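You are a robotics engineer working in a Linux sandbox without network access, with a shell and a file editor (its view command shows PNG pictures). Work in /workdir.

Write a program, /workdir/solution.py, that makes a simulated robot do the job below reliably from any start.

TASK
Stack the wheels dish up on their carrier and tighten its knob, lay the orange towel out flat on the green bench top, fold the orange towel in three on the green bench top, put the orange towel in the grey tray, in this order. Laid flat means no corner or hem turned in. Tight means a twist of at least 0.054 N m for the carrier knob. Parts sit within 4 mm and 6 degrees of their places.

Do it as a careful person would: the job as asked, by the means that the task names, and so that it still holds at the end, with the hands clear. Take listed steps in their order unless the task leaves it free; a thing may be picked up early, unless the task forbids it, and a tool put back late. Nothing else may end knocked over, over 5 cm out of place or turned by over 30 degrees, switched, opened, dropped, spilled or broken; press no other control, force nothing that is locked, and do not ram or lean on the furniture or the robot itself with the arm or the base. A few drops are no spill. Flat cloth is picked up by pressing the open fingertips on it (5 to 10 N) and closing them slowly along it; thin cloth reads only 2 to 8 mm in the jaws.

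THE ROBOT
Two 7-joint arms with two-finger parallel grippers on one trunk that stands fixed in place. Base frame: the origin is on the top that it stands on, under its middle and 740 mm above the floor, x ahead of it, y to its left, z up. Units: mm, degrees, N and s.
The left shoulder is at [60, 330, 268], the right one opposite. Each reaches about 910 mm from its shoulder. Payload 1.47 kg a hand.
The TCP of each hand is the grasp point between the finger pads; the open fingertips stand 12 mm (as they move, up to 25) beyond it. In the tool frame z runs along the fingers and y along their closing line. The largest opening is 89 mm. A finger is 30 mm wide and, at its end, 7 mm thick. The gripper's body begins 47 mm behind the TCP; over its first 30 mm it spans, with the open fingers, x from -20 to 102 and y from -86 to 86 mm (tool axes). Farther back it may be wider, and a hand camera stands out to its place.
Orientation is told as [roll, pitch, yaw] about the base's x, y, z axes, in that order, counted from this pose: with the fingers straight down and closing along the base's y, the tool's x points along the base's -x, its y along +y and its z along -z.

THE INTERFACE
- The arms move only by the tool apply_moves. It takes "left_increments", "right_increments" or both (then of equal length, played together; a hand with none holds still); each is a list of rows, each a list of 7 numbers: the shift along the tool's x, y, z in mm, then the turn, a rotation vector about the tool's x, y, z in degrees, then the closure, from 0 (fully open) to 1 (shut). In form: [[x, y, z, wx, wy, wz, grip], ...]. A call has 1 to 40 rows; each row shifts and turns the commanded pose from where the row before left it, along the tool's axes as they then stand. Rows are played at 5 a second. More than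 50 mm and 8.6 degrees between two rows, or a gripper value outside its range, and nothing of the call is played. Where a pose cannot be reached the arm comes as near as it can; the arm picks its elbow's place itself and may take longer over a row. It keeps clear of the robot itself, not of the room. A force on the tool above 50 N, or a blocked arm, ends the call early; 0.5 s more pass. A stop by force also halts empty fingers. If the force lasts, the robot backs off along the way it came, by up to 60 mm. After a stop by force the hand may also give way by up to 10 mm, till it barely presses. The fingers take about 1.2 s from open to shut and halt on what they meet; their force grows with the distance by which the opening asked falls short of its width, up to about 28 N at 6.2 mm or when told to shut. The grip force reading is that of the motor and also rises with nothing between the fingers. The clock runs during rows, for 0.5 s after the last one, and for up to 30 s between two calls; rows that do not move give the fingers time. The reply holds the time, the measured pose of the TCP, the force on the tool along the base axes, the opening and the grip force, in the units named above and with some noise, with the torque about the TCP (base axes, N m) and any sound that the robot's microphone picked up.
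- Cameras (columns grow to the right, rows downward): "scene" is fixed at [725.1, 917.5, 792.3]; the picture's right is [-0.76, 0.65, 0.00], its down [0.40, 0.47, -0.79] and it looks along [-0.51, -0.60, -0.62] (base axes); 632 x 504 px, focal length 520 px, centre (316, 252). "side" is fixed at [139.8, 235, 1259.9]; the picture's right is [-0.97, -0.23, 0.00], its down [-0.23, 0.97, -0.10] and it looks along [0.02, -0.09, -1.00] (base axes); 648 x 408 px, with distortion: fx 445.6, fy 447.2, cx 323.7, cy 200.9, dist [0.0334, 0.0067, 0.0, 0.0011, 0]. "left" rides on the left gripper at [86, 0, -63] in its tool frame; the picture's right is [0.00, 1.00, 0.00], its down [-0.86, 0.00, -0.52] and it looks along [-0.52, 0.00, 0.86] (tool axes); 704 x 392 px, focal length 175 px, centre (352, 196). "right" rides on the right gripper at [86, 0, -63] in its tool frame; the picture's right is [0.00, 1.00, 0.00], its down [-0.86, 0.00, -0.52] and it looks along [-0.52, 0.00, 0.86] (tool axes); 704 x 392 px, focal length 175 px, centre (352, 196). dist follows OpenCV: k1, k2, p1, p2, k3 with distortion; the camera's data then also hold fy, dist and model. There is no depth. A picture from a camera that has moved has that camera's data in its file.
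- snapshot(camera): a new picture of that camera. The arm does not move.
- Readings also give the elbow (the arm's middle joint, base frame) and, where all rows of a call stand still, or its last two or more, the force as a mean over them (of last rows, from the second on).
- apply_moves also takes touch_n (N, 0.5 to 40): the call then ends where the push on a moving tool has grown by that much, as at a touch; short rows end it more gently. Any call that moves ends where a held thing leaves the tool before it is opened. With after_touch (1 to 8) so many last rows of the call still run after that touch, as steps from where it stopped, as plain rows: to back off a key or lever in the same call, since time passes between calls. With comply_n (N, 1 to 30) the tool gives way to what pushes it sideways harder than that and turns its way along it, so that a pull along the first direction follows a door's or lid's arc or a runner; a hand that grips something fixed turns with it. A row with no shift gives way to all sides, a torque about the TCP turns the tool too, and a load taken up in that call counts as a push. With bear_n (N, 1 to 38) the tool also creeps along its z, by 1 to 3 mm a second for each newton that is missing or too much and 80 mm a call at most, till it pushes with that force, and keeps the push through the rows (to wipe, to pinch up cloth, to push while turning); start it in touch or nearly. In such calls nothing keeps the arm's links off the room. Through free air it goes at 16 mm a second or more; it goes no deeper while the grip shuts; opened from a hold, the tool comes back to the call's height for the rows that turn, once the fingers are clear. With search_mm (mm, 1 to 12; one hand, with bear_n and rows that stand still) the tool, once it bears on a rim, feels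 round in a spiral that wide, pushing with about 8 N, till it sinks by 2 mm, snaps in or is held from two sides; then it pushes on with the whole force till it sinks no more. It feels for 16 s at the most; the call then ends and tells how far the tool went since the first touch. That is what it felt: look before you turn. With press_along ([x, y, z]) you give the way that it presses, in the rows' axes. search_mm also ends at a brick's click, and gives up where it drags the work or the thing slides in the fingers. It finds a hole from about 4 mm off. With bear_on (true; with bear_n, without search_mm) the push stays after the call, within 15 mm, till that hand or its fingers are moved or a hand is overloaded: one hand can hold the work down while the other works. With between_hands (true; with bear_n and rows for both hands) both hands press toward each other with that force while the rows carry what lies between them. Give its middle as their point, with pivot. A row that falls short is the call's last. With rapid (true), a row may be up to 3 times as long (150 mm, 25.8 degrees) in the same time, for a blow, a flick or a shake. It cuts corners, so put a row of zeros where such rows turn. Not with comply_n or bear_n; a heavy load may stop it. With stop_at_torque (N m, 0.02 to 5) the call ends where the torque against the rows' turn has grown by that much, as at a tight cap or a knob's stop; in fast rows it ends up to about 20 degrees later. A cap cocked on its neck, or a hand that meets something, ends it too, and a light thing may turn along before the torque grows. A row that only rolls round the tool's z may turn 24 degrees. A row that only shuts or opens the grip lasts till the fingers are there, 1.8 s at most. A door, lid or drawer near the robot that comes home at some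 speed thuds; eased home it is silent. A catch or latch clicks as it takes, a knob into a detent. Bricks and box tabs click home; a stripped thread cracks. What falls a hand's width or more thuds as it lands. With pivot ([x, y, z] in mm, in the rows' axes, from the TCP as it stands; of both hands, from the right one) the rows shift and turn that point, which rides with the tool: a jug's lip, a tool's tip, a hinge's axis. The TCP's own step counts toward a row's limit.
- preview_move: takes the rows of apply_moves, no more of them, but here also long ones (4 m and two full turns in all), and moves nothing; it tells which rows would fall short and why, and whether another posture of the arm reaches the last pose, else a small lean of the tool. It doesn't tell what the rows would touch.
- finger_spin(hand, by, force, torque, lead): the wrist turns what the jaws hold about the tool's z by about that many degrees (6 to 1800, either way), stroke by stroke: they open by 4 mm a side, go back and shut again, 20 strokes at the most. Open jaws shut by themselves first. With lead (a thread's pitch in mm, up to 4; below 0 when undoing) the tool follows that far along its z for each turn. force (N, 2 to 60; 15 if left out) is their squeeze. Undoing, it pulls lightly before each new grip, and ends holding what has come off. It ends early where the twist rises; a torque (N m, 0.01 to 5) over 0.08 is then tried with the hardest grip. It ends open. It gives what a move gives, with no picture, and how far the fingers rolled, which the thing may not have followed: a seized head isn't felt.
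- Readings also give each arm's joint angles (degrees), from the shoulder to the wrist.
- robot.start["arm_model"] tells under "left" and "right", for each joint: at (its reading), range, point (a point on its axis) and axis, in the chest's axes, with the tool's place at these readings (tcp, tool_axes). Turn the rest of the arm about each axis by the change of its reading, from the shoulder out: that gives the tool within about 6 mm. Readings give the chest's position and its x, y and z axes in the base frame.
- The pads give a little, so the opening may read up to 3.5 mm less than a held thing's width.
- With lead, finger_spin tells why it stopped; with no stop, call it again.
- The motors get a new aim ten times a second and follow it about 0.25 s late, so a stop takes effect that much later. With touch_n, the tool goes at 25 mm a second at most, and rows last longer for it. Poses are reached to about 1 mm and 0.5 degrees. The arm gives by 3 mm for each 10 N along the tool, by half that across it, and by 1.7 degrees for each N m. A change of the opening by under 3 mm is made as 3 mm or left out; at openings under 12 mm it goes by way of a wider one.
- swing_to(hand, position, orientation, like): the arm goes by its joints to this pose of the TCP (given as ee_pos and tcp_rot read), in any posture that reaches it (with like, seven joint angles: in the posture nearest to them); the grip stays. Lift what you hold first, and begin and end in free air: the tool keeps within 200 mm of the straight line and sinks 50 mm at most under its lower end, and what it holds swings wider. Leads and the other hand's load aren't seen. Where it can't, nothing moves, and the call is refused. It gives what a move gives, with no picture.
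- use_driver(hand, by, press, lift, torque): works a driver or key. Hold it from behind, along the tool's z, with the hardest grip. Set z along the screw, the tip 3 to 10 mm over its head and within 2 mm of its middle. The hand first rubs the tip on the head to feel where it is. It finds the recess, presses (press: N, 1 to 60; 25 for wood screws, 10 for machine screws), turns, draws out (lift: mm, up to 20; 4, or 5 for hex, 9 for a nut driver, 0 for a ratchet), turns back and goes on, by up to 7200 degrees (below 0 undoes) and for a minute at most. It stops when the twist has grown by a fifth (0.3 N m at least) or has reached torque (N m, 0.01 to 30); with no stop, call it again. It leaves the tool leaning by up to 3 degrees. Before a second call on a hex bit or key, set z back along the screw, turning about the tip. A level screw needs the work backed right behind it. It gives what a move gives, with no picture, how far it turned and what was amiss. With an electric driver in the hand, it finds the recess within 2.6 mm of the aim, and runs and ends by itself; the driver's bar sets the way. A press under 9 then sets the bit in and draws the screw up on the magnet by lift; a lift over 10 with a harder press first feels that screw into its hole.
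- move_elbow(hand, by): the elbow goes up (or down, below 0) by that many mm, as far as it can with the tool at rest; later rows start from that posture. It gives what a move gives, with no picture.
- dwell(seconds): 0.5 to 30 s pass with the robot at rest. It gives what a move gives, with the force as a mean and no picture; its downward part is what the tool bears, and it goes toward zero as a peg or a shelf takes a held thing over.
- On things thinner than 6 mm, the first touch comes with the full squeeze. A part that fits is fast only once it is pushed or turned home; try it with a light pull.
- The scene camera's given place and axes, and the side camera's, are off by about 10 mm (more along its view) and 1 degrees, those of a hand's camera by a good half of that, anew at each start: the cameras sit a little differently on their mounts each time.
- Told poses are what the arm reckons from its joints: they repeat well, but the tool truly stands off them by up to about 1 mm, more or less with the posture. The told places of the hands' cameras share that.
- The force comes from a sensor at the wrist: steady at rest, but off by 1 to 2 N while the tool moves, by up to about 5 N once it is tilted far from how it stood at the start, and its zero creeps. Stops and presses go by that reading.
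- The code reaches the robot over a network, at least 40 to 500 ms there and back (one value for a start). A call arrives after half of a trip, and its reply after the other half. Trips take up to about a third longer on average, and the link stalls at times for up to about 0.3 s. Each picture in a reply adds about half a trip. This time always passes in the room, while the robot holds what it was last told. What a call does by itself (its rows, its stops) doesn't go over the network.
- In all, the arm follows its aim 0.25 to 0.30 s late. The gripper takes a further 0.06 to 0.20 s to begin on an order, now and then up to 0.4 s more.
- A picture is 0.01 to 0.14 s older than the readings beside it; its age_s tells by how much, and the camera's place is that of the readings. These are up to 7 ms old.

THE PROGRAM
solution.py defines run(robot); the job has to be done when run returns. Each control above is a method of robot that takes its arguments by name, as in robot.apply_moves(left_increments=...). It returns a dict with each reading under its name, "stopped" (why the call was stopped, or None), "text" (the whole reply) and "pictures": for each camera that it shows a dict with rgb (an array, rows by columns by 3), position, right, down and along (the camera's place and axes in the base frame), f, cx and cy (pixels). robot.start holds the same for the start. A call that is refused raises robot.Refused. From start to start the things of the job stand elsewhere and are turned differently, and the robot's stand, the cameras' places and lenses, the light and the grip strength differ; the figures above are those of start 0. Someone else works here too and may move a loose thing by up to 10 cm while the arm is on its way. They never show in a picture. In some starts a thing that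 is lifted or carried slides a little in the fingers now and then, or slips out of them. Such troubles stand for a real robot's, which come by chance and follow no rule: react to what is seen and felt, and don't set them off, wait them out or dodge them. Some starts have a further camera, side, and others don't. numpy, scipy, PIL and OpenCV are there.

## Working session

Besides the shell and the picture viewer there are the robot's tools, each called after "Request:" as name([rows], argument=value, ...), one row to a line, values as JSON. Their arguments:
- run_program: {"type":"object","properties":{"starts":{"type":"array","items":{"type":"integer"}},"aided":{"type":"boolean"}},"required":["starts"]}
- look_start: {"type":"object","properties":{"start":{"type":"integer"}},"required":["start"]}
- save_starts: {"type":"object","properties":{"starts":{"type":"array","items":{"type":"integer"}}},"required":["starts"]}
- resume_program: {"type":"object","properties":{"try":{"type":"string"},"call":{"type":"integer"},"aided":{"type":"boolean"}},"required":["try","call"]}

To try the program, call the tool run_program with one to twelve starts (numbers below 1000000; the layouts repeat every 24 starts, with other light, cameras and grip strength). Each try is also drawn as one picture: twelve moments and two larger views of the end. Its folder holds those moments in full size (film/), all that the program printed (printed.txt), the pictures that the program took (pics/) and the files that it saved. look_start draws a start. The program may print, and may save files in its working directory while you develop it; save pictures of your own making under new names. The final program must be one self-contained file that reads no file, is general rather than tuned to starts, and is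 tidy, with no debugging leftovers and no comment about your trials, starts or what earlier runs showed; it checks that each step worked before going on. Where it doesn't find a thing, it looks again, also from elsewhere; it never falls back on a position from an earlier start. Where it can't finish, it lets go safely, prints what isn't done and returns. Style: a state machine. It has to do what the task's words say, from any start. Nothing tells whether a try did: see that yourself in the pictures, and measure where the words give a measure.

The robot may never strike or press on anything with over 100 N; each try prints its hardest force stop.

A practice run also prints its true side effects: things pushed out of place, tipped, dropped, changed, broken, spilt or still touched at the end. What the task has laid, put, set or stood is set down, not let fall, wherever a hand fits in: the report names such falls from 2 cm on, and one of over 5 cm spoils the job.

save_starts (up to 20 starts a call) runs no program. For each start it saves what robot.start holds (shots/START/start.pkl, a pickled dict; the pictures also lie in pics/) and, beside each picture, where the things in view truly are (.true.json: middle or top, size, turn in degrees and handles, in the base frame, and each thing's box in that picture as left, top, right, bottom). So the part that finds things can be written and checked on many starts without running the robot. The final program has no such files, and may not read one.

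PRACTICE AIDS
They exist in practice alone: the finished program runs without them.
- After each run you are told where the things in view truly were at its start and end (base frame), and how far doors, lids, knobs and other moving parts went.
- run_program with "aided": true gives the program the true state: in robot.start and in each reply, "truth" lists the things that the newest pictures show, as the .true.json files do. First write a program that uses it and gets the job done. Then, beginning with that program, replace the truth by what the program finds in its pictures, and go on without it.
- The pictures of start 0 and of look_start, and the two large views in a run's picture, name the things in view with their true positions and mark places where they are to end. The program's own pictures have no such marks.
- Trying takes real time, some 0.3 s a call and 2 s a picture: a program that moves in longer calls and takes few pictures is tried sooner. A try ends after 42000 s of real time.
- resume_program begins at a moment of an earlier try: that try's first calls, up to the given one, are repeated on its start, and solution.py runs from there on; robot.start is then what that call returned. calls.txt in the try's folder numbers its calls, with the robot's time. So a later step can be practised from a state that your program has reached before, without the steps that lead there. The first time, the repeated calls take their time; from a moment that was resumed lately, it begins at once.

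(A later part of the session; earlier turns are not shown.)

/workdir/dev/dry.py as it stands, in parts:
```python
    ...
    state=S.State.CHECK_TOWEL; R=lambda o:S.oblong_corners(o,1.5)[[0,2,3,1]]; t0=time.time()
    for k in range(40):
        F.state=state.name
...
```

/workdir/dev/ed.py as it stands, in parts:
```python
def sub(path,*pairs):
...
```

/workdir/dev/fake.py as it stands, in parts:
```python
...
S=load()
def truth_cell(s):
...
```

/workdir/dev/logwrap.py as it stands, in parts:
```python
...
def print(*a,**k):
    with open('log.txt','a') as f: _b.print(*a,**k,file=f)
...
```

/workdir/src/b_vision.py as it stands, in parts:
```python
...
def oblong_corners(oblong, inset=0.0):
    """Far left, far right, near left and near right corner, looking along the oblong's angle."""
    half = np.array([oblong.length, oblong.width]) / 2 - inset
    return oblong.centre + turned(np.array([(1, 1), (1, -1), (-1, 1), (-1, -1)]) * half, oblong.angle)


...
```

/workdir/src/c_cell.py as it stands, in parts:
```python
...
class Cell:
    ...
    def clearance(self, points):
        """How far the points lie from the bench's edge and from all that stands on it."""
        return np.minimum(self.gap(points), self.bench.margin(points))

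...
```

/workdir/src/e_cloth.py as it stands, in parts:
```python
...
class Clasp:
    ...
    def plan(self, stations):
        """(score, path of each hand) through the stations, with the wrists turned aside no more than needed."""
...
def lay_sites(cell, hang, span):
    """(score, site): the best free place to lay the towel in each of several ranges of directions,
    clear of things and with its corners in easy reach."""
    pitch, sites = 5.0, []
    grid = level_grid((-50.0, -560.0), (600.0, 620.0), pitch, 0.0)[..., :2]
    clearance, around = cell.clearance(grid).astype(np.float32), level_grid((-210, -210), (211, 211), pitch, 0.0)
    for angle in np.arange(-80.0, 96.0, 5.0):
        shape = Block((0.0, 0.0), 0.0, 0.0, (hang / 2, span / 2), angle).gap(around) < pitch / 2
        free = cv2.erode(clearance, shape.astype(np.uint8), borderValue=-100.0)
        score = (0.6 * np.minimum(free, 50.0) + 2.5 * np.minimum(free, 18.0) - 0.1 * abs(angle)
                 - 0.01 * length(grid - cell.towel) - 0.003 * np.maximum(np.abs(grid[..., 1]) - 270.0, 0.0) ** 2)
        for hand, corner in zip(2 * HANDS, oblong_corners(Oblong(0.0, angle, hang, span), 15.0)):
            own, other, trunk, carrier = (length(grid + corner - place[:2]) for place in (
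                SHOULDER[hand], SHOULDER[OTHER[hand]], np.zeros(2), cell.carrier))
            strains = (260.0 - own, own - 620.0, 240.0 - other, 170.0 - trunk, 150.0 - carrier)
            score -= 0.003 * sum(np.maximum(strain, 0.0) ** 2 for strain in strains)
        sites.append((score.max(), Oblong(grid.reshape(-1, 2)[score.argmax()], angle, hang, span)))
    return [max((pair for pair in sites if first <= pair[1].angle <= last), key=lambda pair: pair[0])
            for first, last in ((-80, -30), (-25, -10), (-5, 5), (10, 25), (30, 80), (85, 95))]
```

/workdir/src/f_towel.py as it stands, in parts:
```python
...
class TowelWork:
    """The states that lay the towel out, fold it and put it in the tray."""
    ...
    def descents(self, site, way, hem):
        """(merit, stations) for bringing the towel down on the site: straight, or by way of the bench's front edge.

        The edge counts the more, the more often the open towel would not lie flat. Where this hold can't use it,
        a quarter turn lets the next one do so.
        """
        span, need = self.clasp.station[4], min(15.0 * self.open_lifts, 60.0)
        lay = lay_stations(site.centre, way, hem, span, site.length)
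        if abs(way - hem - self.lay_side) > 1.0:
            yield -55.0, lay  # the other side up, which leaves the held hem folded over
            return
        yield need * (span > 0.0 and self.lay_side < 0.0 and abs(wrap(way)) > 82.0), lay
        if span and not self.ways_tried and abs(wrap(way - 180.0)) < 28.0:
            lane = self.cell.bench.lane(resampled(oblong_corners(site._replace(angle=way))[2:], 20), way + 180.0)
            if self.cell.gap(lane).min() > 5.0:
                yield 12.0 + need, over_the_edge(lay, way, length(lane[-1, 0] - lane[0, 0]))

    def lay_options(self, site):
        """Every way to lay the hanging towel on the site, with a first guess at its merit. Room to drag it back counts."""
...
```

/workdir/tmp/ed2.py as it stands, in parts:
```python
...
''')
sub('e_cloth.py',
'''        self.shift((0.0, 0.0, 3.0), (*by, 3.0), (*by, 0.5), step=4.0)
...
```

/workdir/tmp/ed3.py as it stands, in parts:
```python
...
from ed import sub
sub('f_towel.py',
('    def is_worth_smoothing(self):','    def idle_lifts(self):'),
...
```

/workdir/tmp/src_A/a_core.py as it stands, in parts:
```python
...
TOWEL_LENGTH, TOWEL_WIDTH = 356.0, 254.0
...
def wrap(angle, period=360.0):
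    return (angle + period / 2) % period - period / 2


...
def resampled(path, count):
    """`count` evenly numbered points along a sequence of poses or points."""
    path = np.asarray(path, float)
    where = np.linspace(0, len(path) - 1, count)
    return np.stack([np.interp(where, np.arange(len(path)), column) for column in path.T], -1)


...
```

```bash
cd /workdir; cat > tmp/x_lay.py <<'EOF'
_cl = TowelWork.choose_lay
def _choose(self):
    size = (TOWEL_WIDTH, TOWEL_LENGTH) if self.was_held_lengthwise else (TOWEL_LENGTH, TOWEL_WIDTH)
    import builtins
    builtins.print('lay_side', self.lay_side, 'open', self.open_lifts, 'station', np.round(self.clasp.station))
    for score, site in lay_sites(self.cell, *size):
        o=[]
        for lay in self.lay_options(site):
            if lay.merit>-50:
                ease = self.clasp.plan([*lay.there, *lay.down])[0]
                o.append((round(wrap(lay.way)), len(lay.down), round(lay.merit), round(ease), round(score+lay.merit + ease + 2.0 * min(ease + 8.0, 0.0))))
        builtins.print('  ', round(score), np.round([*site.centre, site.angle]), o)
    return _cl(self)
TowelWork.choose_lay=_choose
EOF
BLUNT=1 X=tmp/x_lay.py timeout 300 python3 -u dev/dry.py q 2 2>&1 | head -50 | cut -c1-220
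```

```text
lay_side 90.0 open 0 station [ 330. -267.  366.   31.  234.]
   31 [ 225. -175.  -45.] [(135, 9, 0, -2, 29), (135, 9, 4, -2, 33)]
   -8 [320. 250. -10.] [(170, 9, 0, -1, -10), (170, 8, 12, -1, 2), (170, 9, 2, -1, -8), (170, 8, 14, -1, 4)]
   4 [335. 145.   0.] [(-180, 9, 0, -1, 4), (-180, 8, 12, -1, 15), (-180, 9, 8, -1, 11), (-180, 8, 20, -1, 23)]
   37 [260. 120.  25.] [(-155, 9, 0, -2, 35), (-155, 8, 12, -2, 47), (-155, 9, 3, -2, 38), (-155, 8, 15, -2, 50), (25, 9, -49, -1, -13)]
   54 [270. 145.  40.] [(-140, 9, 0, -2, 52), (-140, 9, 4, -2, 56)]
   -19 [205. -15.  90.] [(90, 9, 0, -1, -20), (90, 9, 4, -1, -16), (-90, 9, 0, -15, -49), (-90, 9, 4, -19, -55)]
lay_side -90.0 open 1 station [270. 146. 366. 130. 234.]
   30 [ 225. -175.  -45.] [(-45, 9, 0, -3, 27), (-45, 9, 5, -3, 32)]
   -4 [320. 250. -10.] [(-10, 9, 0, -2, -7)]
   8 [335. 145.   0.] [(-180, 9, -47, -1, -40), (0, 9, 0, -1, 7), (0, 9, 1, -1, 8)]
   41 [260. 120.  25.] [(25, 9, 0, -2, 39), (25, 9, 6, -2, 45)]
   58 [270. 145.  40.] [(40, 9, 0, -2, 56), (40, 9, 4, -2, 60)]
   -18 [205. -10.  90.] [(-90, 9, 15, -18, -40), (-90, 9, 19, -18, -38), (90, 9, 15, -20, -47), (90, 9, 19, -19, -40)]
lay_side -90.0 open 2 station [270. 146. 366. 130. 234.]
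   30 [ 225. -175.  -45.] [(-45, 9, 0, -3, 27), (-45, 9, 5, -3, 32)]
   -4 [320. 250. -10.] [(-10, 9, 0, -2, -7)]
   8 [335. 145.   0.] [(-180, 9, -47, -1, -40), (0, 9, 0, -1, 7), (0, 9, 1, -1, 8)]
   41 [260. 120.  25.] [(25, 9, 0, -2, 39), (25, 9, 6, -2, 45)]
   58 [270. 145.  40.] [(40, 9, 0, -2, 56), (40, 9, 4, -2, 60)]
   -18 [205. -10.  90.] [(-90, 9, 30, -18, -25), (-90, 9, 34, -18, -23), (90, 9, 30, -20, -32), (90, 9, 34, -19, -25)]
lay_side -90.0 open 3 station [270. 146. 366. 130. 234.]
   30 [ 225. -175.  -45.] [(-45, 9, 0, -3, 27), (-45, 9, 5, -3, 32)]
   -4 [320. 250. -10.] [(-10, 9, 0, -2, -7)]
   8 [335. 145.   0.] [(-180, 9, -47, -1, -40), (0, 9, 0, -1, 7), (0, 9, 1, -1, 8)]
   41 [260. 120.  25.] [(25, 9, 0, -2, 39), (25, 9, 6, -2, 45)]
   58 [270. 145.  40.] [(40, 9, 0, -2, 56), (40, 9, 4, -2, 60)]
   -18 [205. -10.  90.] [(-90, 9, 45, -18, -10), (-90, 9, 49, -18, -8), (90, 9, 45, -20, -17), (90, 9, 49, -19, -10)]
lay_side -90.0 open 4 station [270. 146. 366. 130. 234.]
   30 [ 225. -175.  -45.] [(-45, 9, 0, -3, 27), (-45, 9, 5, -3, 32)]
   -4 [320. 250. -10.] [(-10, 9, 0, -2, -7)]
   8 [335. 145.   0.] [(-180, 9, -47, -1, -40), (0, 9, 0, -1, 7), (0, 9, 1, -1, 8)]
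   41 [260. 120.  25.] [(25, 9, 0, -2, 39), (25, 9, 6, -2, 45)]
   58 [270. 145.  40.] [(40, 9, 0, -2, 56), (40, 9, 4, -2, 60)]
   -18 [205. -10.  90.] [(-90, 9, 60, -18, 5), (-90, 9, 64, -18, 7), (90, 9, 60, -20, -2), (90, 9, 64, -19, 5)]
lay_side -90.0 open 5 station [270. 146. 366. 130. 234.]
   30 [ 225. -175.  -45.] [(-45, 9, 0, -3, 27), (-45, 9, 5, -3, 32)]
   -4 [320. 250. -10.] [(-10, 9, 0, -2, -7)]
   8 [335. 145.   0.] [(-180, 9, -47, -1, -40), (0, 9, 0, -1, 7), (0, 9, 1, -1, 8)]
   41 [260. 120.  25.] [(25, 9, 0, -2, 39), (25, 9, 6, -2, 45)]
   58 [270. 145.  40.] [(40, 9, 0, -2, 56), (40, 9, 4, -2, 60)]
   -18 [205. -10.  90.] [(-90, 9, 60, -18, 5), (-90, 9, 64, -18, 7), (90, 9, 60, -20, -2), (90, 9, 64, -19, 5)]
lay_side -90.0 open 6 station [270. 146. 366. 130. 234.]
   30 [ 225. -175.  -45.] [(-45, 9, 0, -3, 27), (-45, 9, 5, -3, 32)]
   -4 [320. 250. -10.] [(-10, 9, 0, -2, -7)]
   8 [335. 145.   0.] [(-180, 9, -47, -1, -40), (0, 9, 0, -1, 7), (0, 9, 1, -1, 8)]
   41 [260. 120.  25.] [(25, 9, 0, -2, 39), (25, 9, 6, -2, 45)]
   58 [270. 145.  40.] [(40, 9, 0, -2, 56), (40, 9, 4, -2, 60)]
   -18 [205. -10.  90.] [(-90, 9, 60, -18, 5), (-90, 9, 64, -18, 7), (90, 9, 60, -20, -2), (90, 9, 64, -19, 5)]
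lay_side -90.0 open 7 station [270. 146. 366. 130. 234.]
```

```bash
cd /workdir; python3 - <<'EOF'
import sys; sys.path.insert(0,'dev')
from ed import sub
sub('e_cloth.py','np.arange(-80.0, 96.0, 5.0)','np.arange(-65.0, 111.0, 5.0)',
 '((-80, -30), (-25, -10), (-5, 5), (10, 25), (30, 80), (85, 95))','((-65, -30), (-25, -10), (-5, 5), (10, 25), (30, 65), (70, 85), (90, 110))',
 '- 0.1 * abs(angle)','- 0.1 * abs(wrap(angle, 180.0))')
EOF
dev/build.sh dev; cat > tmp/sites.py <<'EOF'
import sys; sys.path.insert(0,'/workdir/dev')
from fake import *
for st in range(20):
    c=truth_cell(st); c.wheels=[]; c.knob=None; c.stacked=4
    o=[]
    for score,site in S.lay_sites(c,356,254):
        P=S.resampled(S.oblong_corners(site)[[0,2,3,1,0]],80)
        o.append('%4d@%-4d c%-3d'%(score,site.angle,min(c.clearance(P).min(),99)))
    print('%2d'%st,' '.join(o))
EOF
python3 tmp/sites.py; sed -n 1,283p src/c_cell.py | grep -n "def " 
```

```text
2610 solution.py
 0   27@-60  c30     5@-10  c7     43@5    c21    46@10   c20   -11@30   c1    -77@70   c-5     5@110  c20 
 1   34@-40  c12    19@-10  c17    21@0    c27    20@25   c20    26@35   c43    13@70   c29     0@90   c2  
 2   31@-45  c33    -8@-10  c17     4@0    c20    36@25   c33    53@40   c50   -20@85   c8    -19@90   c8  
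 3   46@-45  c29    11@-25  c15     8@0    c22    15@25   c19    53@55   c31    60@85   c43    62@90   c48 
 4   16@-35  c11    10@-25  c15     4@0    c17     7@25   c21    18@35   c21   -17@70   c22   -42@90   c-11
 5   33@-40  c12    36@-10  c17    40@0    c21    33@25   c24    44@50   c47    25@70   c41    -2@90   c23 
 6    0@-30  c12     1@-10  c17    12@0    c17    30@25   c27    41@40   c44   -34@70   c21   -60@90   c21 
 7   64@-60  c51    63@-10  c42    68@0    c52    59@10   c39    65@65   c51    64@70   c51    64@110  c52 
 8   57@-55  c48    64@-10  c42    69@0    c52    60@10   c39    66@65   c48    65@70   c51    65@90   c53 
 9   65@-65  c49    63@-10  c42    68@0    c52    62@10   c44    66@65   c51    64@70   c51    65@110  c52 
10    3@-30  c12     5@-10  c17    17@0    c17    33@25   c28    42@40   c48   -26@70   c25   -53@90   c21 
11   40@-40  c47    36@-25  c40    33@0    c30    26@10   c19    33@40   c15    33@85   c48    43@100  c50 
12   64@-65  c49    51@-10  c37    58@0    c51    54@10   c44    57@65   c51    60@85   c48    64@110  c52 
13   58@-40  c42    41@-25  c45    -9@0    c20     9@25   c37    53@45   c47    33@85   c43    43@110  c34 
14   38@-45  c14    14@-25  c15     8@0    c28     0@25   c23    22@55   c21    18@85   c8     38@90   c14 
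15   57@-30  c32    63@-10  c42    68@0    c48    47@10   c29    59@60   c52    58@85   c48    62@90   c48 
16  -15@-30  c4     37@-15  c21    37@0    c21    27@10   c19     5@30   c6    -80@85   c-13  -35@100  c-5 
17  -81@-65  c-21   -8@-10  c6     57@5    c31    55@10   c24     7@30   c1    -63@70   c-8   -66@90   c-4 
18 -141@-40  c-42  -71@-10  c-4    -1@5    c14   -16@10   c9    -65@30   c-7  -136@70   c-13 -154@90   c-6 
19   30@-35  c26    18@-25  c21    12@0    c17    13@25   c19    17@30   c16     6@85   c23    15@100  c30 
11:def upright_over(hand, point, z, roll=0.0):
15:def parked(hand):
19:def aside(hand):
23:def waiting_angles(turn, first_joint):
28:def far_apart(places):
39:    def __init__(self, robot):
44:    def look(self, hand):
47:    def blocks(self, but=None):
60:    def gap(self, points):
65:    def clearance(self, points):
69:    def floor(self, point):
72:    def misses_at(self, point):
75:    def is_waiting(self, hand):
78:    def go(self, goals, **how):
87:    def go_straight(self, goals, **how):
97:    def park(self, **how):
100:    def unwind(self, hands):
110:    def make_way(self, hand, poses):
121:    def free_hands(self):
133:    def look_down_on(self, points, z, ahead=0.0, hands=HANDS):
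151:    def survey(self):
166:    def take_stock(self, pictures):
172:        def best_first(finder):
184:    def loose_hubs(self, view, bench):
192:    def stray_patches(self, view):
200:    def look_round(self, hand, place):
207:    def calibrate(self, hand):
211:    def see_stray(self, near):
224:    def see_wheel(self, hand, near):
237:    def see_knob(self, hand, near):
247:    def forget(self, place):
253:    def look_at_tray(self):
264:    def notice_moves(self, view):
276:    def see_carrier(self, view):
```

```bash
cd /workdir; python3 - <<'EOF'
import sys; sys.path.insert(0,'dev')
from ed import sub
sub('f_towel.py','min(15.0 * self.open_lifts, 60.0)','35.0 * self.open_lifts')
EOF
dev/build.sh dev; sed -i 's/for k in range(40)/for k in range(34)/' dev/dry.py; BLUNT=1 dev/dryall.sh | sed 's/ -\?[0-9]\+\.[0-9]\b//g; s/ same//g' | cut -c1-330
```

```text
2610 solution.py
0 DONE 14 calls 96 elbows 9 t 182 cpu 15 [223@10 w10] D40/-7 [230@10 w-170 EDGE] D5/-1 F10/0/204 Sleft -80 0 [ -2. 207.] {'swing SMOOTH', 'swing FOLD', 'swing STOW'}
1 DONE 15 calls 120 elbows 11 t 228 cpu 17 [222@-40 w-40] D15/-10 [227@0 w-180 EDGE] D15/0 F0/-6/203 Sright 90 0 [-2.  8.] {'swing SMOOTH', 'swing LIFT', 'swing CHECK'}
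2 CHECK 33 calls 273 elbows 32 t 502 cpu 58 NOWAY [234@40 w-140] D40/0 [234@40 w40] D40/0 [234@40 w40] D40/0 [234@40 w40] D40/0 [234@85 w85] D45/0 NOWAY NOWAY 
3 DONE 19 calls 138 elbows 13 t 277 cpu 22 [227@90 w90] D45/0 [226@90 w-90] D45/0 [227@25 w-155 EDGE] D0/-2 F25/-7/213 Sright 115 0 [ -1. 159.] {'swing FOLD', 'right joint1 CHECK', 'r
4 DONE 30 calls 266 elbows 33 t 505 cpu 46 [220@-25 w155 EDGE] D15/-19 [228@35 w35] D45/-3 [238@35 w35] D45/-3 [238@90 w-90] D45/-3 [227@25 w-155 EDGE] D45/0 F2
5 DONE 14 calls 88 elbows 4 t 186 cpu 14 [226@50 w50] D30/-3 [228@0 w-180 EDGE] D10/0 F0/0/203 Sleft 90 0 [ -2. 168.] {'left joint7 STOW', 'swing STOW', 'right unreachable LAY', 'swing CHECK'}
6 DONE 30 calls 251 elbows 32 t 481 cpu 37 [229@40 w-140] D45/0 [238@40 w40] D45/0 [238@40 w40] D45/0 [238@90 w90] D35/-7 NOWAY [227@25 w-155 EDGE] D45/0 F205/-
7 DONE 15 calls 107 elbows 7 t 218 cpu 14 [220@65 w65] D45/-3 [227@0 w-180 EDGE] D35/0 F0/0/203 Sright 90 0 [-1. 26.] {'swing SMOOTH', 'swing LIFT'}
8 DONE 20 calls 130 elbows 7 t 269 cpu 27 [231@0 w-180 EDGE] D35/0 [227@90 w-90] D40/0 [226@0 w-180 EDGE] D35/0 F0/0/203 Sright 90 0 [ -3. 172.] {'left unreachable LAY', 'swing SMOOTH'
9 DONE 25 calls 179 elbows 13 t 350 cpu 35 [221@0 w-180 EDGE] D35/0 [227@0 w0] D35/0 [226@70 w-110] D45/0 [226@0 w-180 EDGE] D35/0 F0/0/203 Sright 90 0 [ -2. 167.] {'
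10 DONE 30 calls 240 elbows 27 t 477 cpu 44 [222@25 w-155 EDGE] D45/0 [238@40 w40] D45/0 [238@40 w40] D45/0 [238@90 w90] D45/-7 NOWAY [226@25 w-155 EDGE] D45/0 
11 DONE 15 calls 108 elbows 9 t 222 cpu 25 [215@100 w-80] D35/0 [228@-25 w155 EDGE] D45/0 F-25/-13/212 Sright 65 0 [ -2. -22.] {'left unreachable LAY'}
12 DONE 15 calls 102 elbows 7 t 213 cpu 21 [227@110 w-70] D45/-4 [227@0 w-180 EDGE] D35/0 F0/0/204 Sright -90 0 [ -2. 195.] {'right unreachable LAY', 'left unreachable LAY', 'swing SMOOTH'}
13 DONE 26 calls 190 elbows 16 t 376 cpu 32 [246@-40 w140] D35/0 [233@85 w85] D45/0 NOWAY NOWAY NOWAY [233@-25 w155 EDGE] D30/-3 F-25/-10/214 Sright 245 0 [ -3. 169.] {'swing CHECK'
14 DONE 20 calls 153 elbows 12 t 309 cpu 27 [226@-45 w135] D15/-6 [227@90 w-90] D35/-1 [228@0 w-180 EDGE] D15/0 F0/-6/214 Sright -90 0 [ -1. -27.] {'swing LIFT', 'swing CHECK', 'left u
15 DONE 15 calls 120 elbows 11 t 229 cpu 14 [241@0 w0] D40/-6 [228@0 w-180 EDGE] D35/0 F0/0/204 Sright 90 0 [-2. 16.] {'swing LIFT', 'swing FOLD', 'swing SMOOTH'}
16 LAY 33 calls 250 elbows 33 t 399 cpu 26 [223@0 w-180 EDGE] D35/-14 [227@-15 w-15] D30/0 D30/0 D25/0 [232@-15 w-15] D30/0 D30/0 D25/0 [232@-15 w-15] D30/0 D30/0 D25/0 {'swing
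17 DONE 15 calls 111 elbows 9 t 207 cpu 14 [226@5 w5] D45/-3 [230@5 w-175 EDGE] D15/0 F185/-1/204 Sleft 95 0 [ -3. 186.] {'swing LIFT', 'swing STOW', 'swing SMOOTH'}
18 FOLD 33 calls 234 elbows 24 t 440 cpu 42 [237@5 w-175 EDGE] D45/-16 [227@5 w5] D45/-16 [226@5 w5] D45/-16 [226@5 w5] D45/-16 [226@5 w5] D45/-16 [2
19 DONE 20 calls 164 elbows 18 t 319 cpu 34 [222@25 w-155 EDGE] D20/-19 [226@100 w100] D15/0 [226@-25 w155 EDGE] D45/0 F155/-10/213 Sright 65 0 [-1.  5.] {'swing CHECK', 'left joint
```

```bash
cd /workdir; cat dev/fakebot.py; sed -n 36,150p src/c_cell.py
```

```text
"""kinematic dry run of the towel states (no physics): catches coding errors and reach trouble"""
import sys,time; sys.path.insert(0,'/workdir/dev')
from fake import *
from scipy.spatial.transform import Rotation as Rot
class Fake:
    Refused=RuntimeError; state=""
    def __init__(s,c,start):
        s.c=c; s.start=start; s.n=0; s.t=0; s.L=c.arms.linkage; s.q={h:np.array(start[h+'_joint angles'],float) for h in S.HANDS}
        s.p={h:c.arms.aim[h][:3].copy() for h in S.HANDS}; s.R={h:S.axes_of(c.arms.aim[h]) for h in S.HANDS}; s.w={h:88.9 for h in S.HANDS}; s.warn=set()
        s.rng={h:np.array(start['arm_model'][h]['range']) for h in S.HANDS}
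    def ik(s,h,null=0):
        for k in range(4):
            P,A,t,R=s.L[h].frames(s.q[h]); e=np.r_[s.p[h]-t,Rot.from_matrix(s.R[h]@R.T).as_rotvec()]; J=np.vstack([np.cross(A,t-P).T,A.T]); Ji=np.linalg.pinv(J)
            g=np.r_[np.cross(A[:3],P[3]-P[:3])[:,2],0,0,0,0]; d=(np.eye(7)-Ji@J)@g
            s.q[h]+=np.degrees(Ji@e).clip(-30,30)+null*np.clip(d/20,-2,2)
        if np.linalg.norm(e[:3])>5: s.warn.add(f'{h} unreachable {s.state}')
        for j in np.flatnonzero((s.q[h]<s.rng[h][:,0])|(s.q[h]>s.rng[h][:,1])): s.warn.add(f'{h} joint{j+1} {s.state}')
    def reply(s,stop=None):
        s.n+=1; r=dict(stopped=stop,clock=round(s.t))
        for h in S.HANDS:
            r.update({h+'_ee_pos':list(s.p[h]),h+'_tcp_rot':Rot.from_matrix(s.R[h]*[-1,1,-1]).as_euler('xyz',degrees=True),h+'_gripper_width':max(s.w[h],8. if s.state in('SCOOP_TOWEL','STOW_TOWEL') else 2.),h+'_contact_force':[0,0,6. if s.p[h][2]<45 else 0],h+'_joint angles':list(s.q[h])})
        return r
    def dwell(s,seconds): return s.reply()
    def move_elbow(s,hand,by):
        for k in range(15): s.ik(hand,1)
        s.el=getattr(s,'el',0)+1; return s.reply()
    def swing_to(s,hand,position,orientation,like):
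        s.q[hand]=np.array(like,float); s.p[hand]=np.array(position); s.R[hand]=Rot.from_euler('xyz',orientation,degrees=True).as_matrix()*[-1,1,-1]
        w=set(s.warn)
        for k in range(4): s.ik(hand)
        s.warn=w|{'swing '+s.state}; return s.reply()
    def apply_moves(s,**k):
        rows={h:k[h+'_increments'] for h in S.HANDS if h+'_increments' in k}; n=len(next(iter(rows.values()))); s.t+=.8; span=np.linalg.norm(s.p['left']-s.p['right']); f=3 if k.get('rapid') else 1
        for i in range(n):
            s.t+=.2
            for h,r in rows.items():
                r=np.array(r[i]); assert np.linalg.norm(r[:3])<=50*f and np.linalg.norm(r[3:6])<=8.6*f,r
                s.p[h]+=s.R[h]@r[:3]; s.R[h]=s.R[h]@Rot.from_rotvec(r[3:6],degrees=True).as_matrix(); s.w[h]=88.9*(1-r[6]); s.ik(h)
            if k.get('touch_n')==2 and np.linalg.norm(s.p['left']-s.p['right'])>(230 if span<245 else 325): return s.reply('force')
        return s.reply()
    def snapshot(s,camera):
        if s.state=="SCOOP_TOWEL" and s.w[camera]<5: keep,s.poly=s.poly,s.poly*0.01; r=s.snap(camera); s.poly=keep; return r
        return s.snap(camera)
    def snap(s,camera):
        if camera=='scene': return
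        s.n+=1; R=s.R[camera]; d=dict(position=s.p[camera]+R@[86,0,-63],right=R[:,1],down=R@[-.856,0,-.517],along=R@[-.517,0,.856],f=175,cx=352,cy=196,rgb=np.zeros((392,704,3),np.uint8))
        v=S.View(d); im=d['rgb']; im[:]=(133,160,125); t=s.c.tray
        for P,z,col in((S.oblong_corners(S.Oblong(t.centre,t.angle,330,200))[[0,2,3,1]],25,(120,120,120)),(s.poly,2,(190,80,40))):
            cv2.fillPoly(im,[(v.project(np.c_[P,np.full(len(P),z)])*16).astype(np.int32)],col,cv2.LINE_AA,4)
        return dict(pictures={camera:d})
class Cell:
    """What is known of the things on the bench, and the means to look at them again."""

    def __init__(self, robot):
        self.robot, self.arms, self.hand_eye = robot, Arms(robot), HandEye()
        self.bench = self.carrier = self.knob = self.tray = self.towel = None
        self.wheels, self.strays, self.missed_pinches, self.stacked, self.surveys = [], [], [], 0, 0

    def look(self, hand):
        return View(self.robot.snapshot(camera=hand)["pictures"][hand], self.hand_eye.mount[hand])

    def blocks(self, but=None):
        """The rigid things as obstacles, but for the one at the given place."""
        blocks = [Block(wheel, WHEEL_RADIUS, WHEEL_HEIGHT) for wheel in self.wheels]
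        if self.knob is not None:
            blocks.append(Block(self.knob, KNOB_RADIUS, KNOB_HEIGHT))
        if self.carrier is not None:
            blocks += [Block(self.carrier, FOOT_RADIUS, FOOT_HEIGHT),
                       Block(self.carrier, WHEEL_RADIUS, hub_level(self.stacked)),
                       Block(self.carrier, KNOB_RADIUS, STACK_TOP + KNOB_HEIGHT)]
        if self.tray is not None:
            blocks += tray_walls(self.tray)
        return [block for block in blocks if but is None or length(block.centre - but) > 1.0]

    def gap(self, points):
        """How far the points lie from all that stands on the bench."""
        blocks = self.blocks() + TRUNK + PEDESTALS + ([] if self.tray is None else [tray_outline(self.tray)])
        return np.minimum.reduce([block.gap(points) for block in blocks])

    def clearance(self, points):
        """How far the points lie from the bench's edge and from all that stands on it."""
        return np.minimum(self.gap(points), self.bench.margin(points))

    def floor(self, point):
        return TRAY_FLOOR if self.tray is not None and tray_outline(self.tray).gap(point) < 0.0 else 0.0

    def misses_at(self, point):
        return sum(length(point - miss) < 12.0 for miss in self.missed_pinches)

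    def is_waiting(self, hand):
        return min(length(self.arms.aim[hand] - pose) for pose in (parked(hand), aside(hand))) < 10.0

    def go(self, goals, **how):
        """Bring the hands to their goals, by way of their waiting places if they hinder each other."""
        self.unwind(goals)
        try:
            self.go_straight(goals, **how)
        except NoWay:
            self.park(load=how.get("load", 0.0))
            self.go_straight(goals, **how)

    def go_straight(self, goals, **how):
        """A hand without a goal goes to wait at the side, and goes first if the other comes near its shoulder."""
        idle = {hand: parked(hand) for hand in HANDS if hand not in goals and not self.is_waiting(hand)}
        for hand, goal in goals.items():
            if OTHER[hand] not in goals and length(goal[:2] - SHOULDER[OTHER[hand]][:2]) < 300.0:
                self.arms.travel(idle, self.blocks(), **how)
                self.make_way(hand, goal[None])
                idle = {}
        self.arms.travel({**idle, **goals}, self.blocks(), **how)

    def park(self, **how):
        self.arms.travel({hand: parked(hand) for hand in HANDS if not self.is_waiting(hand)}, self.blocks(), **how)

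    def unwind(self, hands):
        """Bring back to its plain posture an arm that has wound up about its upper link."""
        arms = self.arms
        wound = [hand for hand in hands if abs(arms.joints(hand)[2]) > (45.0 if self.is_waiting(hand) else WOUND_UP)]
        if wound and not any(map(arms.holds, HANDS)):
            self.park()
            for hand in wound:
                print("DEV unwind", hand, round(arms.joints(hand)[2]))
                arms.swing(hand, parked(hand), waiting_angles(PARKED, -PARKED))

    def make_way(self, hand, poses):
        """Turn the housing on the waiting arm's shoulder away if this hand comes close to it at these poses."""
        arms, waiting = self.arms, OTHER[hand]
        margins = np.minimum(Body(hand, poses, arms.width(hand)).gap_to(arms.body(waiting)) - 35.0,
                             length(poses[:, :2] - SHOULDER[waiting][:2]) - 250.0)
        toward = SIDE[waiting] * azimuth(waiting, poses[margins.argmin()])
        first_joint = -90.0 - toward + (95.0 if toward > -30.0 else -95.0)
        if margins.min() < 0.0 and self.is_waiting(waiting) and abs(arms.joints(waiting)[0] - first_joint) > 25.0:
            print("DEV make way", waiting, round(first_joint))
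            arms.swing(waiting, aside(waiting), waiting_angles(ASIDE, first_joint))

    def free_hands(self):
        """Set down whatever the hands hold, open them and draw them up clear of the things."""
        arms = self.arms
        arms.rest(1.0)
        lowered = {hand: [raised(arms.aim[hand], min(30.0 - arms.aim[hand][2], 0.0))] for hand in HANDS if arms.holds(hand)}
        if lowered:
            arms.follow(lowered, step=5.0, touch_n=5.0)
        for hand in HANDS:
            aim = arms.aim[hand]
            arms.move(hand, aim, raised(aim, np.clip(175.0 - aim[2], 0.0, 70.0)),
                      opening=min(arms.width(hand) + 24.0, OPEN), step=20.0)

    def look_down_on(self, points, z, ahead=0.0, hands=HANDS):
        """Get the points into one picture, with their middle about `ahead` of the TCP on the camera's side."""
        middle, options = np.mean(points, axis=0), []
        for hand in hands:
            poses = np.array([upright_over(hand, within_reach(hand, middle + shift, 300.0, 640.0), z, roll)
                              for shift in level_grid((-120, -120), (161, 121), 40.0, 0.0).reshape(-1, 3)[:, :2] for roll in HEADINGS])
            side, present = compass(poses[:, 3]), self.arms.aim[hand]
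            slopes = (((points - poses[:, None, :2]) * side[:, None]).sum(-1) - CAMERA[0]) / (z - CAMERA[2])
            score = (np.minimum(Body(hand, poses, self.arms.width(hand)).room(self.blocks()), 20.0)
                     - 80.0 * np.abs(slopes - np.clip(slopes, *SLOPES_IN_VIEW)).max(1)
                     - 0.06 * length(poses[:, :2] + ahead * side - middle)
                     - 0.02 * np.abs(poses[:, 3] - present[3]) - 0.003 * length(poses[:, :2] - present[:2])
                     - 10.0 * (length(poses[:, :2] - SHOULDER[OTHER[hand]][:2]) < 250.0))
            options.append((score.max(), hand, poses[score.argmax()]))
        _, hand, pose = max(options, key=lambda option: option[0])
        self.go({hand: pose})
        return self.look(hand)
```

```bash
cd /workdir; sed -n 95,513p src/a_core.py
```

```text
def backed_off(pose, by):
    """The pose(s) drawn back along the fingers."""
    return np.concatenate([point_on(pose, (0.0, 0.0, -by)), pose[..., 3:]], axis=-1)


def axes_of(pose):
    """The tool's axes, as columns, for one pose or an array of them."""
    flat = np.reshape(pose, (-1, 6))
    cos, sin = compass(flat[:, 3]).T
    zero = np.zeros(len(flat))
    upright = np.stack([cos, sin, zero, sin, -cos, zero, zero, zero, zero - 1], -1).reshape(-1, 3, 3)
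    lean = Rotation.from_rotvec(np.stack([-flat[:, 5], flat[:, 4], zero], -1), degrees=True)
    return (lean.as_matrix() @ upright).reshape(np.shape(pose)[:-1] + (3, 3))


def pose_of(position, axes):
    up = -axes[:, 2]
    lean = unit(up[:2]) * math.degrees(math.atan2(length(up[:2]), up[2]))
    side = Rotation.from_rotvec([lean[1], -lean[0], 0.0], degrees=True).apply(axes[:, 0])
    return np.array([*position, bearing(side), *lean])


def pose_holding(point, offset, heading, lean=(0.0, 0.0)):
    """The pose(s) at which the tool-frame point `offset` lies at `point`."""
    shape = np.broadcast_shapes(np.shape(point)[:-1], np.shape(heading), np.shape(lean)[:-1])
    pose = np.zeros(shape + (6,))
    pose[..., 3], pose[..., 4:] = heading, lean
    pose[..., :3] = point - point_on(pose, offset)
    return pose


def point_on(pose, offset):
    """Where the tool-frame point `offset` lies at this pose."""
    return pose[..., :3] + (axes_of(pose) @ np.asarray(offset, float)[..., None])[..., 0]


def offset_of(pose, point):
    return axes_of(pose).T @ (point - pose[:3])


def tip_length(opening):
    """How far the fingertips stand beyond the TCP; they swing out on 55 mm links."""
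    return math.sqrt(55.0 ** 2 - (opening / 2 - 9.0) ** 2) - 30.0


def resampled(path, count):
    """`count` evenly numbered points along a sequence of poses or points."""
    path = np.asarray(path, float)
    where = np.linspace(0, len(path) - 1, count)
    return np.stack([np.interp(where, np.arange(len(path)), column) for column in path.T], -1)


# --------------------------------------------------------------------------- room for the arms

class Block(namedtuple("Block", "centre radius top half angle", defaults=((0.0, 0.0), 0.0))):
    """An upright obstacle: a rectangle with the given half sides, grown by a radius."""

    def gap(self, points):
        """Distance in plan from the points to the outline, negative inside."""
        along = compass(self.angle)
        x, y = points[..., 0] - self.centre[0], points[..., 1] - self.centre[1]
        u = np.abs(x * along[0] + y * along[1]) - self.half[0]
        v = np.abs(y * along[0] - x * along[1]) - self.half[1]
        return corner_distance(u, v) - self.radius

    def distance(self, points):
        return corner_distance(self.gap(points), points[..., 2] - self.top)


def corner_distance(u, v):
    return np.hypot(np.maximum(u, 0), np.maximum(v, 0)) + np.minimum(np.maximum(u, v), 0)


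TRUNK = [Block((0.0, 0.0), 26.0, 1500.0), Block((0.0, 0.0), 48.0, 100.0),
         Block((-12.0, 0.0), 4.0, 130.0, (78.0, 26.0))]
PEDESTALS = [Block(SHOULDER[hand][:2], radius, top) for hand in HANDS
             for radius, top in ((50.0, 320.0), (64.0, 12.0))]


def hand_balls(opening, load):
    """Balls [x, y, z, radius] in the tool frame that cover the hand, its camera and a round load."""
    y, z = opening / 2, tip_length(opening)
    balls = [(*CAMERA, 28), (58, 0, -103, 18), (-48, 0, -105, 30),
             (0, 0, -145, 48), (0, 0, -200, 48), (0, 0, -250, 50)] + ([(0, 0, 19, load)] if load else [])
    for s in (-1, 1):
        balls += [(8, s * (y + 4), z - 7, 7), (-8, s * (y + 4), z - 7, 7), (0, s * (y + 7), z - 30, 15),
                  (0, s * (y + 20), z - 58, 22), (0, s * 25, -85, 38)]
    return np.array(balls, float)


def posture(hand, pose, axes):
    """Wrist and elbow of the elbow-up posture, and the mm that it has to spare of reach and from the wall."""
    shoulder, tool_z = SHOULDER[hand], axes[..., 2]
    heel = pose[..., :3] - HAND_LENGTH * tool_z
    outward = unit((heel - shoulder) * [1, 1, 0])
    wrist = heel - WRIST_OFFSET * unit(outward - (outward * tool_z).sum(-1, keepdims=True) * tool_z)
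    span, ahead = length(wrist - shoulder), ((wrist - shoulder) * outward).sum(-1)
    bend = np.arccos(np.clip((UPPER_ARM ** 2 + span ** 2 - FOREARM ** 2) / (2 * UPPER_ARM * span), -1, 1))
    rise = (np.arctan2(wrist[..., 2] - shoulder[2], ahead) + bend)[..., None]
    elbow = shoulder + UPPER_ARM * (np.cos(rise) * outward + np.sin(rise) * [0, 0, 1])
    from_wall = wall_gap(elbow, SIDE[hand] * outward[..., 1])
    return wrist, elbow, np.minimum.reduce([span - WRIST_SPAN[0], WRIST_SPAN[1] - span, ahead - 110.0, from_wall - 5.0])


def wall_gap(elbow, facing):
    """Room between the wall and the elbow. The forearm's housing stands far out on one side of it, and the
    upper arm's less far on the other; `facing` is the cosine between the forearm's side and the wall's."""
    return elbow[..., 0] - np.maximum(30.0 * np.abs(facing), 85.0 * facing - 20.0) - ELBOW_BACK_LIMIT


class Body:
    """One arm as a set of balls, at a pose or an array of poses."""

    def __init__(self, hand, pose, opening, load=0.0, first_joint=None):
        self.hand, self.pose = hand, pose
        axes, balls = axes_of(pose), hand_balls(opening, load)
        wrist, elbow, self.spare = posture(hand, pose, axes)
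        self.span = length(wrist - SHOULDER[hand])
        outer_side = SIDE[hand] * unit(np.cross([0, 0, 1], wrist - SHOULDER[hand]))
        housing = -outer_side if first_joint is None else np.append(compass(-SIDE[hand] * (first_joint + 90.0)), 0.0)
        links = [wrist + 60.0 * outer_side, SHOULDER[hand] + SHOULDER_HOUSING * housing]
        links += [wrist + t * (elbow - wrist) for t in (0.0, 0.25, 0.5, 0.75, 1.0)]
        links += [elbow + t * (SHOULDER[hand] - elbow) for t in (0.3, 0.6, 1.0)]
        self.in_hand = len(balls)
        self.centres = np.concatenate([pose[..., None, :3] + balls[:, :3] @ np.swapaxes(axes, -1, -2),
                                       np.stack(links, -2)], -2)
        self.radii = np.concatenate([balls[:, 3], [55, 78, 58, 58, 58, 62, 68, 62, 62, 75]])

    def roll(self):
        """How far the last joint may be turned; a sideways lean turns it, the more so with an inward one."""
        ahead, lean = azimuth(self.hand, self.centres[..., 5, :]), self.pose[..., 4:]
        outward, sideways = (lean * compass(ahead)).sum(-1), (lean * compass(ahead + 90.0)).sum(-1)
        upright = self.pose[..., 3] - ahead
        return np.maximum(np.abs(upright), np.abs(upright - sideways * np.clip(1.0 - 0.05 * outward, 0.7, 2.5)))

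    def room(self, blocks):
        """The least margin at each pose: of reach, of wrist roll and to the obstacles."""
        count = self.in_hand
        hand, radii = self.centres[..., :count, :], self.radii[:count]
        margins = [self.spare, ROLL_LIMIT - self.roll(),
                   hand[..., 0, 2] - radii[0], (hand[..., 0] - radii).min(-1) - ELBOW_BACK_LIMIT + 50.0,
                   (length(hand - SHOULDER[self.hand]) - radii).min(-1) - 90.0]
        other_arm = Block(SHOULDER[OTHER[self.hand]][:2], 76.0, 600.0)
        margins += [(block.distance(self.centres) - self.radii).min(-1) for block in TRUNK]
        margins += [(block.distance(hand) - radii).min(-1) for block in [other_arm, *PEDESTALS, *blocks]]
        return np.minimum.reduce(margins)

    def gap_to(self, other):
        apart = length(self.centres[..., :, None, :] - other.centres[..., None, :, :])
        return (apart - self.radii[:, None] - other.radii).min((-1, -2))


def arc(hand, start, goal, bulge, delay):
    """Poses from start to goal that go round the shoulder rather than past it. A `delay` over 1 puts off the roll."""
    def polar(pose):
        angle = azimuth(hand, pose)
        return [angle, length(pose[:2] - SHOULDER[hand][:2]), pose[2], pose[3] - angle,
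                pose[4:] @ compass(angle), pose[4:] @ compass(angle + 90)]

    count = 2 + int(max(length(goal[:3] - start[:3]) / 55.0, length(goal[3:] - start[3:]) / 20.0, bulge / 20.0))
    angle, reach, z, roll, out, across = resampled([polar(start), polar(goal)], count).T
    part = np.linspace(0.0, 1.0, count)
    reach = reach + bulge * np.sin(math.pi * part)
    roll = roll[0] + (roll[-1] - roll[0]) * part / (part + delay * (1.0 - part))
    lean = compass(angle) * out[:, None] + compass(angle + 90) * across[:, None]
    return np.column_stack([SHOULDER[hand][:2] + compass(angle) * reach[:, None], z, angle + roll, lean])


def within_reach(hand, point, nearest, farthest):
    """The point, moved along the line from the shoulder until it lies at a fitting distance."""
    away = point[:2] - SHOULDER[hand][:2]
    return SHOULDER[hand][:2] + unit(away) * np.clip(length(away), nearest, farthest)


def routes(hand, start, goal):
    """Ways from start to goal, the shortest first."""
    for level in (0.0, 125.0, 205.0, 280.0):
        if 0.0 < level <= min(start[2], goal[2]):
            continue
        for nearest in (300.0, 0.0)[level == 0.0:]:
            first, last = (np.array([*within_reach(hand, pose, nearest, math.inf), level, *pose[3:]])
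                           if pose[2] < level else pose for pose in (start, goal))
            climb = resampled([start, first], 1 + math.ceil(length(first - start) / 55.0))
            sink = resampled([last, goal], 1 + math.ceil(length(last - goal) / 55.0))
            for delay, bulge in product((1.0, 5.0, 0.2), (0.0, 80.0, 160.0, -80.0)):
                yield np.concatenate([climb[:-1], arc(hand, first, last, bulge, delay), sink[1:]])


# ------------------------------------------------------------------------------------ motion

class Linkage:
    """Foresees how an arm's joints follow the tool, each step with the least change of angles."""

    def __init__(self, hand, model, chest):
        self.hand, self.rest, self.axes = hand, np.array(model["at"]), unit(np.array(model["axis"]))
        self.points = np.array(model["point"]) + chest
        self.tcp, self.tool_axes = np.array(model["tcp"]) + chest, np.array(model["tool_axes"]).T

    def frames(self, angles):
        """A point on each joint's axis, these axes, the TCP and the tool's axes."""
        turn, shift, points, axes = np.eye(3), np.zeros(3), [], []
        joints = Rotation.from_rotvec(self.axes * (angles - self.rest)[:, None], degrees=True).as_matrix()
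        for point, axis, joint in zip(self.points, self.axes, joints):
            points.append(turn @ point + shift)
            axes.append(turn @ axis)
            turn, shift = turn @ joint, shift + turn @ (point - joint @ point)
        return np.array(points), np.array(axes), turn @ self.tcp + shift, turn @ self.tool_axes

    def off_the_wall(self, angles):
        """The angles at which the tool stands as it does at these, but with the elbow swung some way forward."""
        angles = np.array(angles, float)
        for _ in range(12):
            points, axes, tcp, _ = self.frames(angles)
            idle = np.linalg.svd(np.vstack([np.cross(axes, tcp - points).T, axes.T]))[2][-1]
            angles += math.copysign(3.0, np.cross(axes[:3], points[3] - points[:3])[:, 0] @ idle[:3]) * idle
        return angles

    def clear_steps(self, angles, poses):
        """How many steps the arm can take along the poses: with its elbow at ease, and with it off the wall."""
        angles, gaps, asides, twists = np.array(angles, float), [], [], []
        for pose, goal in zip(poses, axes_of(poses)):
            for part in (0.34, 0.5, 1.0):
                points, axes, tcp, tool_axes = self.frames(angles)
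                lack = np.concatenate([pose[:3] - tcp, Rotation.from_matrix(goal @ tool_axes.T).as_rotvec()])
                rates = np.vstack([np.cross(axes, tcp - points).T, axes.T])
                angles += part * np.degrees(np.linalg.pinv(rates) @ lack).clip(-30.0, 30.0)
            points, axes = self.frames(angles)[:2]
            elbow, wrist = points[[3, 5], :2] - SHOULDER[self.hand][:2]
            gaps.append(wall_gap(points[3], -SIDE[self.hand] * axes[3, 0]))
            asides.append(abs(elbow @ turned(unit(wrist), 90.0)))
            twists.append(abs(angles[2]))
        gaps, asides, twists = np.array([gaps, asides, twists])
        cramped = (gaps < min(0.0, gaps[0] - 5.0)) | (asides > max(ELBOW_SWING_LIMIT, asides[0] + 40.0))
        if twists[0] < WOUND_UP < twists.max():
            cramped[1:] |= twists[1:] > 0.6 * WOUND_UP
        at_wall = gaps < np.minimum(np.where(np.arange(len(gaps)) > 1, -10.0, -28.0), gaps[0] - 2.0)
        return [np.append(barred, True).argmax() - 1 for barred in (cramped, at_wall)]


class Arms:
    """Moves the two arms by poses in the base frame and keeps their latest readings."""

    def __init__(self, robot):
        self.robot, self.reading = robot, robot.start
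        self.linkage = {hand: Linkage(hand, robot.start["arm_model"][hand], robot.start["chest position"])
                        for hand in HANDS}
        self.aim = {hand: self.pose(hand) for hand in HANDS}
        self.opening = {hand: self.width(hand) for hand in HANDS}
        self.was_hindered = False  # on the last way through free air; the next one is then felt out slowly

    def pose(self, hand):
        turn = Rotation.from_euler("xyz", self.reading[hand + "_tcp_rot"], degrees=True)
        pose = pose_of(self.reading[hand + "_ee_pos"], turn.as_matrix() * [-1, 1, -1])
        by_joint = azimuth(hand, pose) + SIDE[hand] * self.joints(hand)[6]
        pose[3] = by_joint + wrap(pose[3] - by_joint)
        return pose

    def joints(self, hand):
        return self.reading[hand + "_joint angles"]

    def width(self, hand):
        return float(np.clip(self.reading[hand + "_gripper_width"], 0.0, OPEN))

    def force(self, hand):
        return np.array(self.reading.get(hand + "_mean force", self.reading[hand + "_contact_force"]))

    def holds(self, hand):
        return self.opening[hand] == 0.0 and self.width(hand) > 1.15

    def body(self, hand):
        return Body(hand, self.aim[hand], self.width(hand), first_joint=self.joints(hand)[0])

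    def note(self, reply, hands=()):
        """Take in a reply. A hand that was stopped or fell short goes on from where it is."""
        self.reading = reply
        for hand in hands:
            pose = self.pose(hand)
            if reply["stopped"] or length(pose - self.aim[hand]) > 8.0:
                self.aim[hand] = pose
        return reply["stopped"]

    def take_over(self, reply, hand):
        """Go on from wherever a built-in skill has left the hand."""
        self.reading = reply
        self.aim[hand] = self.pose(hand)

    def rest(self, seconds):
        self.note(self.robot.dwell(seconds=seconds))

    def follow(self, paths, opening=None, step=40.0, turn=8.0, **options):
        """Lead each hand through its poses, in step with the other. Returns why it stopped, or None.

        `opening` and `step` (mm a row) are one value, or one for each pose.
        """
        count = len(next(iter(paths.values())))
        steps = np.broadcast_to(step, count)
        tracks = {hand: [np.append(self.aim[hand], self.opening[hand])] for hand in paths}
        for index in range(count):
            goals = {hand: np.append(path[index], self.opening[hand] if opening is None
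                                     else np.broadcast_to(opening, count)[index]) for hand, path in paths.items()}
            changes = [goals[hand] - tracks[hand][-1] for hand in paths]
            rows = max(max(length(c[:3]) / steps[index], length(c[3:6]) / turn) for c in changes)
            for hand, track in tracks.items():
                track.extend(resampled([track[-1], goals[hand]], max(1, math.ceil(rows - 1e-6)) + 1)[1:])
        return self.play({hand: np.array(track) for hand, track in tracks.items()}, options)

    def play(self, tracks, options):
        """Send the tracks in calls of up to 40 rows. An elbow that would stray too far is raised, or else swung forward."""
        first, last, lifted, swung = 0, len(next(iter(tracks.values()))) - 1, set(), set()
        while first < last:
            clear = {hand: self.linkage[hand].clear_steps(self.joints(hand), track[first:first + 41, :6])
                     for hand, track in tracks.items()}
            cramped = min(clear, key=clear.get)
            end = first + clear[cramped][0]
            if (cramped, first) in lifted:
                end = max(end, first + min(4, *(steps[1] for steps in clear.values())))
                if end == first and (cramped, first) in swung:
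                    return "there is no room for the elbow"
                if end == first:
                    swung.add((cramped, first))
                    print("DEV swung", cramped, self.robot.n)
                    self.swing(cramped, self.aim[cramped], self.linkage[cramped].off_the_wall(self.joints(cramped)))
                    continue
            if end > first:
                rows = {hand + "_increments": self.rows(track[first:end + 1]) for hand, track in tracks.items()}
                reply = self.robot.apply_moves(**rows, **options)
                for hand, track in tracks.items():
                    self.aim[hand], self.opening[hand] = track[end, :6].copy(), track[end, 6]
                if self.note(reply, tracks):
                    return reply["stopped"]
                if any(length(self.aim[hand][:3] - track[end, :3]) > 35.0 for hand, track in tracks.items()):
                    return "an arm fell short"
            if end < min(first + 40, last):
                lifted.add((cramped, end))
                self.note(self.robot.move_elbow(hand=cramped, by=250))
            first = end
        return None

    @staticmethod
    def rows(track):
        axes = axes_of(track[:, :6])
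        into_tool = np.swapaxes(axes[:-1], 1, 2)
        shifts = (into_tool @ np.diff(track[:, :3], axis=0)[..., None])[..., 0]
        turns = Rotation.from_matrix(into_tool @ axes[1:]).as_rotvec(degrees=True)
        closures = np.clip(1.0 - track[1:, 6] / OPEN, 0.0, 1.0)
        return np.column_stack([shifts, turns, closures]).round(4).tolist()

    def move(self, hand, *poses, **how):
        return self.follow({hand: poses}, **how)

    def grip(self, hand, opening):
        return self.move(hand, self.aim[hand], opening=opening)

    def swing(self, hand, pose, like):
        """Go to the pose by the joints, in the posture nearest to these angles."""
        orientation = Rotation.from_matrix(axes_of(pose) * [-1, 1, -1]).as_euler("xyz", degrees=True)
        reply = self.robot.swing_to(hand=hand, position=pose[:3].tolist(), orientation=orientation.tolist(), like=like.tolist())
        self.take_over(reply, hand)

    def settle(self, hand, pose):
        """Go to a nearby pose in free air and work off what the arm lacks of it."""
        self.move(hand, pose, step=15.0)
        lack = pose - self.pose(hand)
        if length(lack[:2]) > 1.5 or length(lack[4:]) > 1.0:
            self.move(hand, self.aim[hand] + 0.7 * lack)

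    def route(self, hand, goal, blocks, opening, load, other, apart):
        """The first way with room to spare that stays `apart` from the other arm, else the roomiest: (margin, poses)."""
        best = (-math.inf, None)
        for path in routes(hand, self.aim[hand], goal):
            body = Body(hand, resampled(path, 3 * len(path) - 2), opening, load)
            room = body.room(blocks)
            margin = min(room.min() - min(room[0] - 2.0, room[-1] - 2.0, 12.0), body.gap_to(other).min() - apart)
            if margin > best[0]:
                best = (margin, path)
            if margin >= 0.0:
                break
        return best

    def stages(self, goals, blocks, opening, load):
        """The paths to the goals: both hands at once where they keep apart, else one after the other."""
        wide = {hand: max(self.width(hand), opening or 0.0) for hand in HANDS}
        now = {hand: self.body(hand) for hand in HANDS}
        then = {hand: Body(hand, goals[hand], wide[hand]) if hand in goals else now[hand] for hand in HANDS}
        apart = min(now["left"].gap_to(now["right"]), then["left"].gap_to(then["right"]), 45.0) - 4.0

        def way(hand, bodies):
            return self.route(hand, goals[hand], blocks, wide[hand], load, bodies[OTHER[hand]], apart)

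        late = {hand: way(hand, then) for hand in goals}
        count = max(len(path) for _, path in late.values())
        stages = [{hand: resampled(path, count) for hand, (_, path) in late.items()}]
        margin = min(margin for margin, _ in late.values())
        if len(goals) == 2:
            gaps = Body("left", stages[0]["left"], wide["left"]).gap_to(Body("right", stages[0]["right"], wide["right"]))
            if gaps.min() < apart or margin < 0.0:
                early = {hand: way(hand, now) for hand in HANDS}
                lead = max(HANDS, key=lambda hand: min(early[hand][0], late[OTHER[hand]][0]))
                margin = min(early[lead][0], late[OTHER[lead]][0])
                stages = [{lead: early[lead][1]}, {OTHER[lead]: late[OTHER[lead]][1]}]
        if margin < -12.0:
            raise NoWay("there is no clear way for the arm")
        return stages

    def travel(self, goals, blocks, opening=None, load=0.0):
        """Bring one hand or both through free air to their goals."""
        pace = dict(step=28.0, turn=8.4) if load else dict(rapid=True, step=70.0, turn=23.0)
        pace = dict(step=12.0, turn=4.0, touch_n=12.0) if self.was_hindered else pace
        for stage in self.stages(goals, blocks, opening, load) if goals else []:
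            self.was_hindered = True
            stopped = self.follow({hand: [*path[1:], path[-1]] for hand, path in stage.items()}, opening, **pace)
            if stopped:
                raise Setback(stopped)
            for hand in stage:
                if length(self.pose(hand) - goals[hand]) > 8.0:
                    self.move(hand, goals[hand], step=15.0, turn=4.0, touch_n=12.0)
                if length(self.pose(hand) - goals[hand]) > 8.0:
                    raise Setback(f"the {hand} arm fell short of its goal")
            self.was_hindered = False
```

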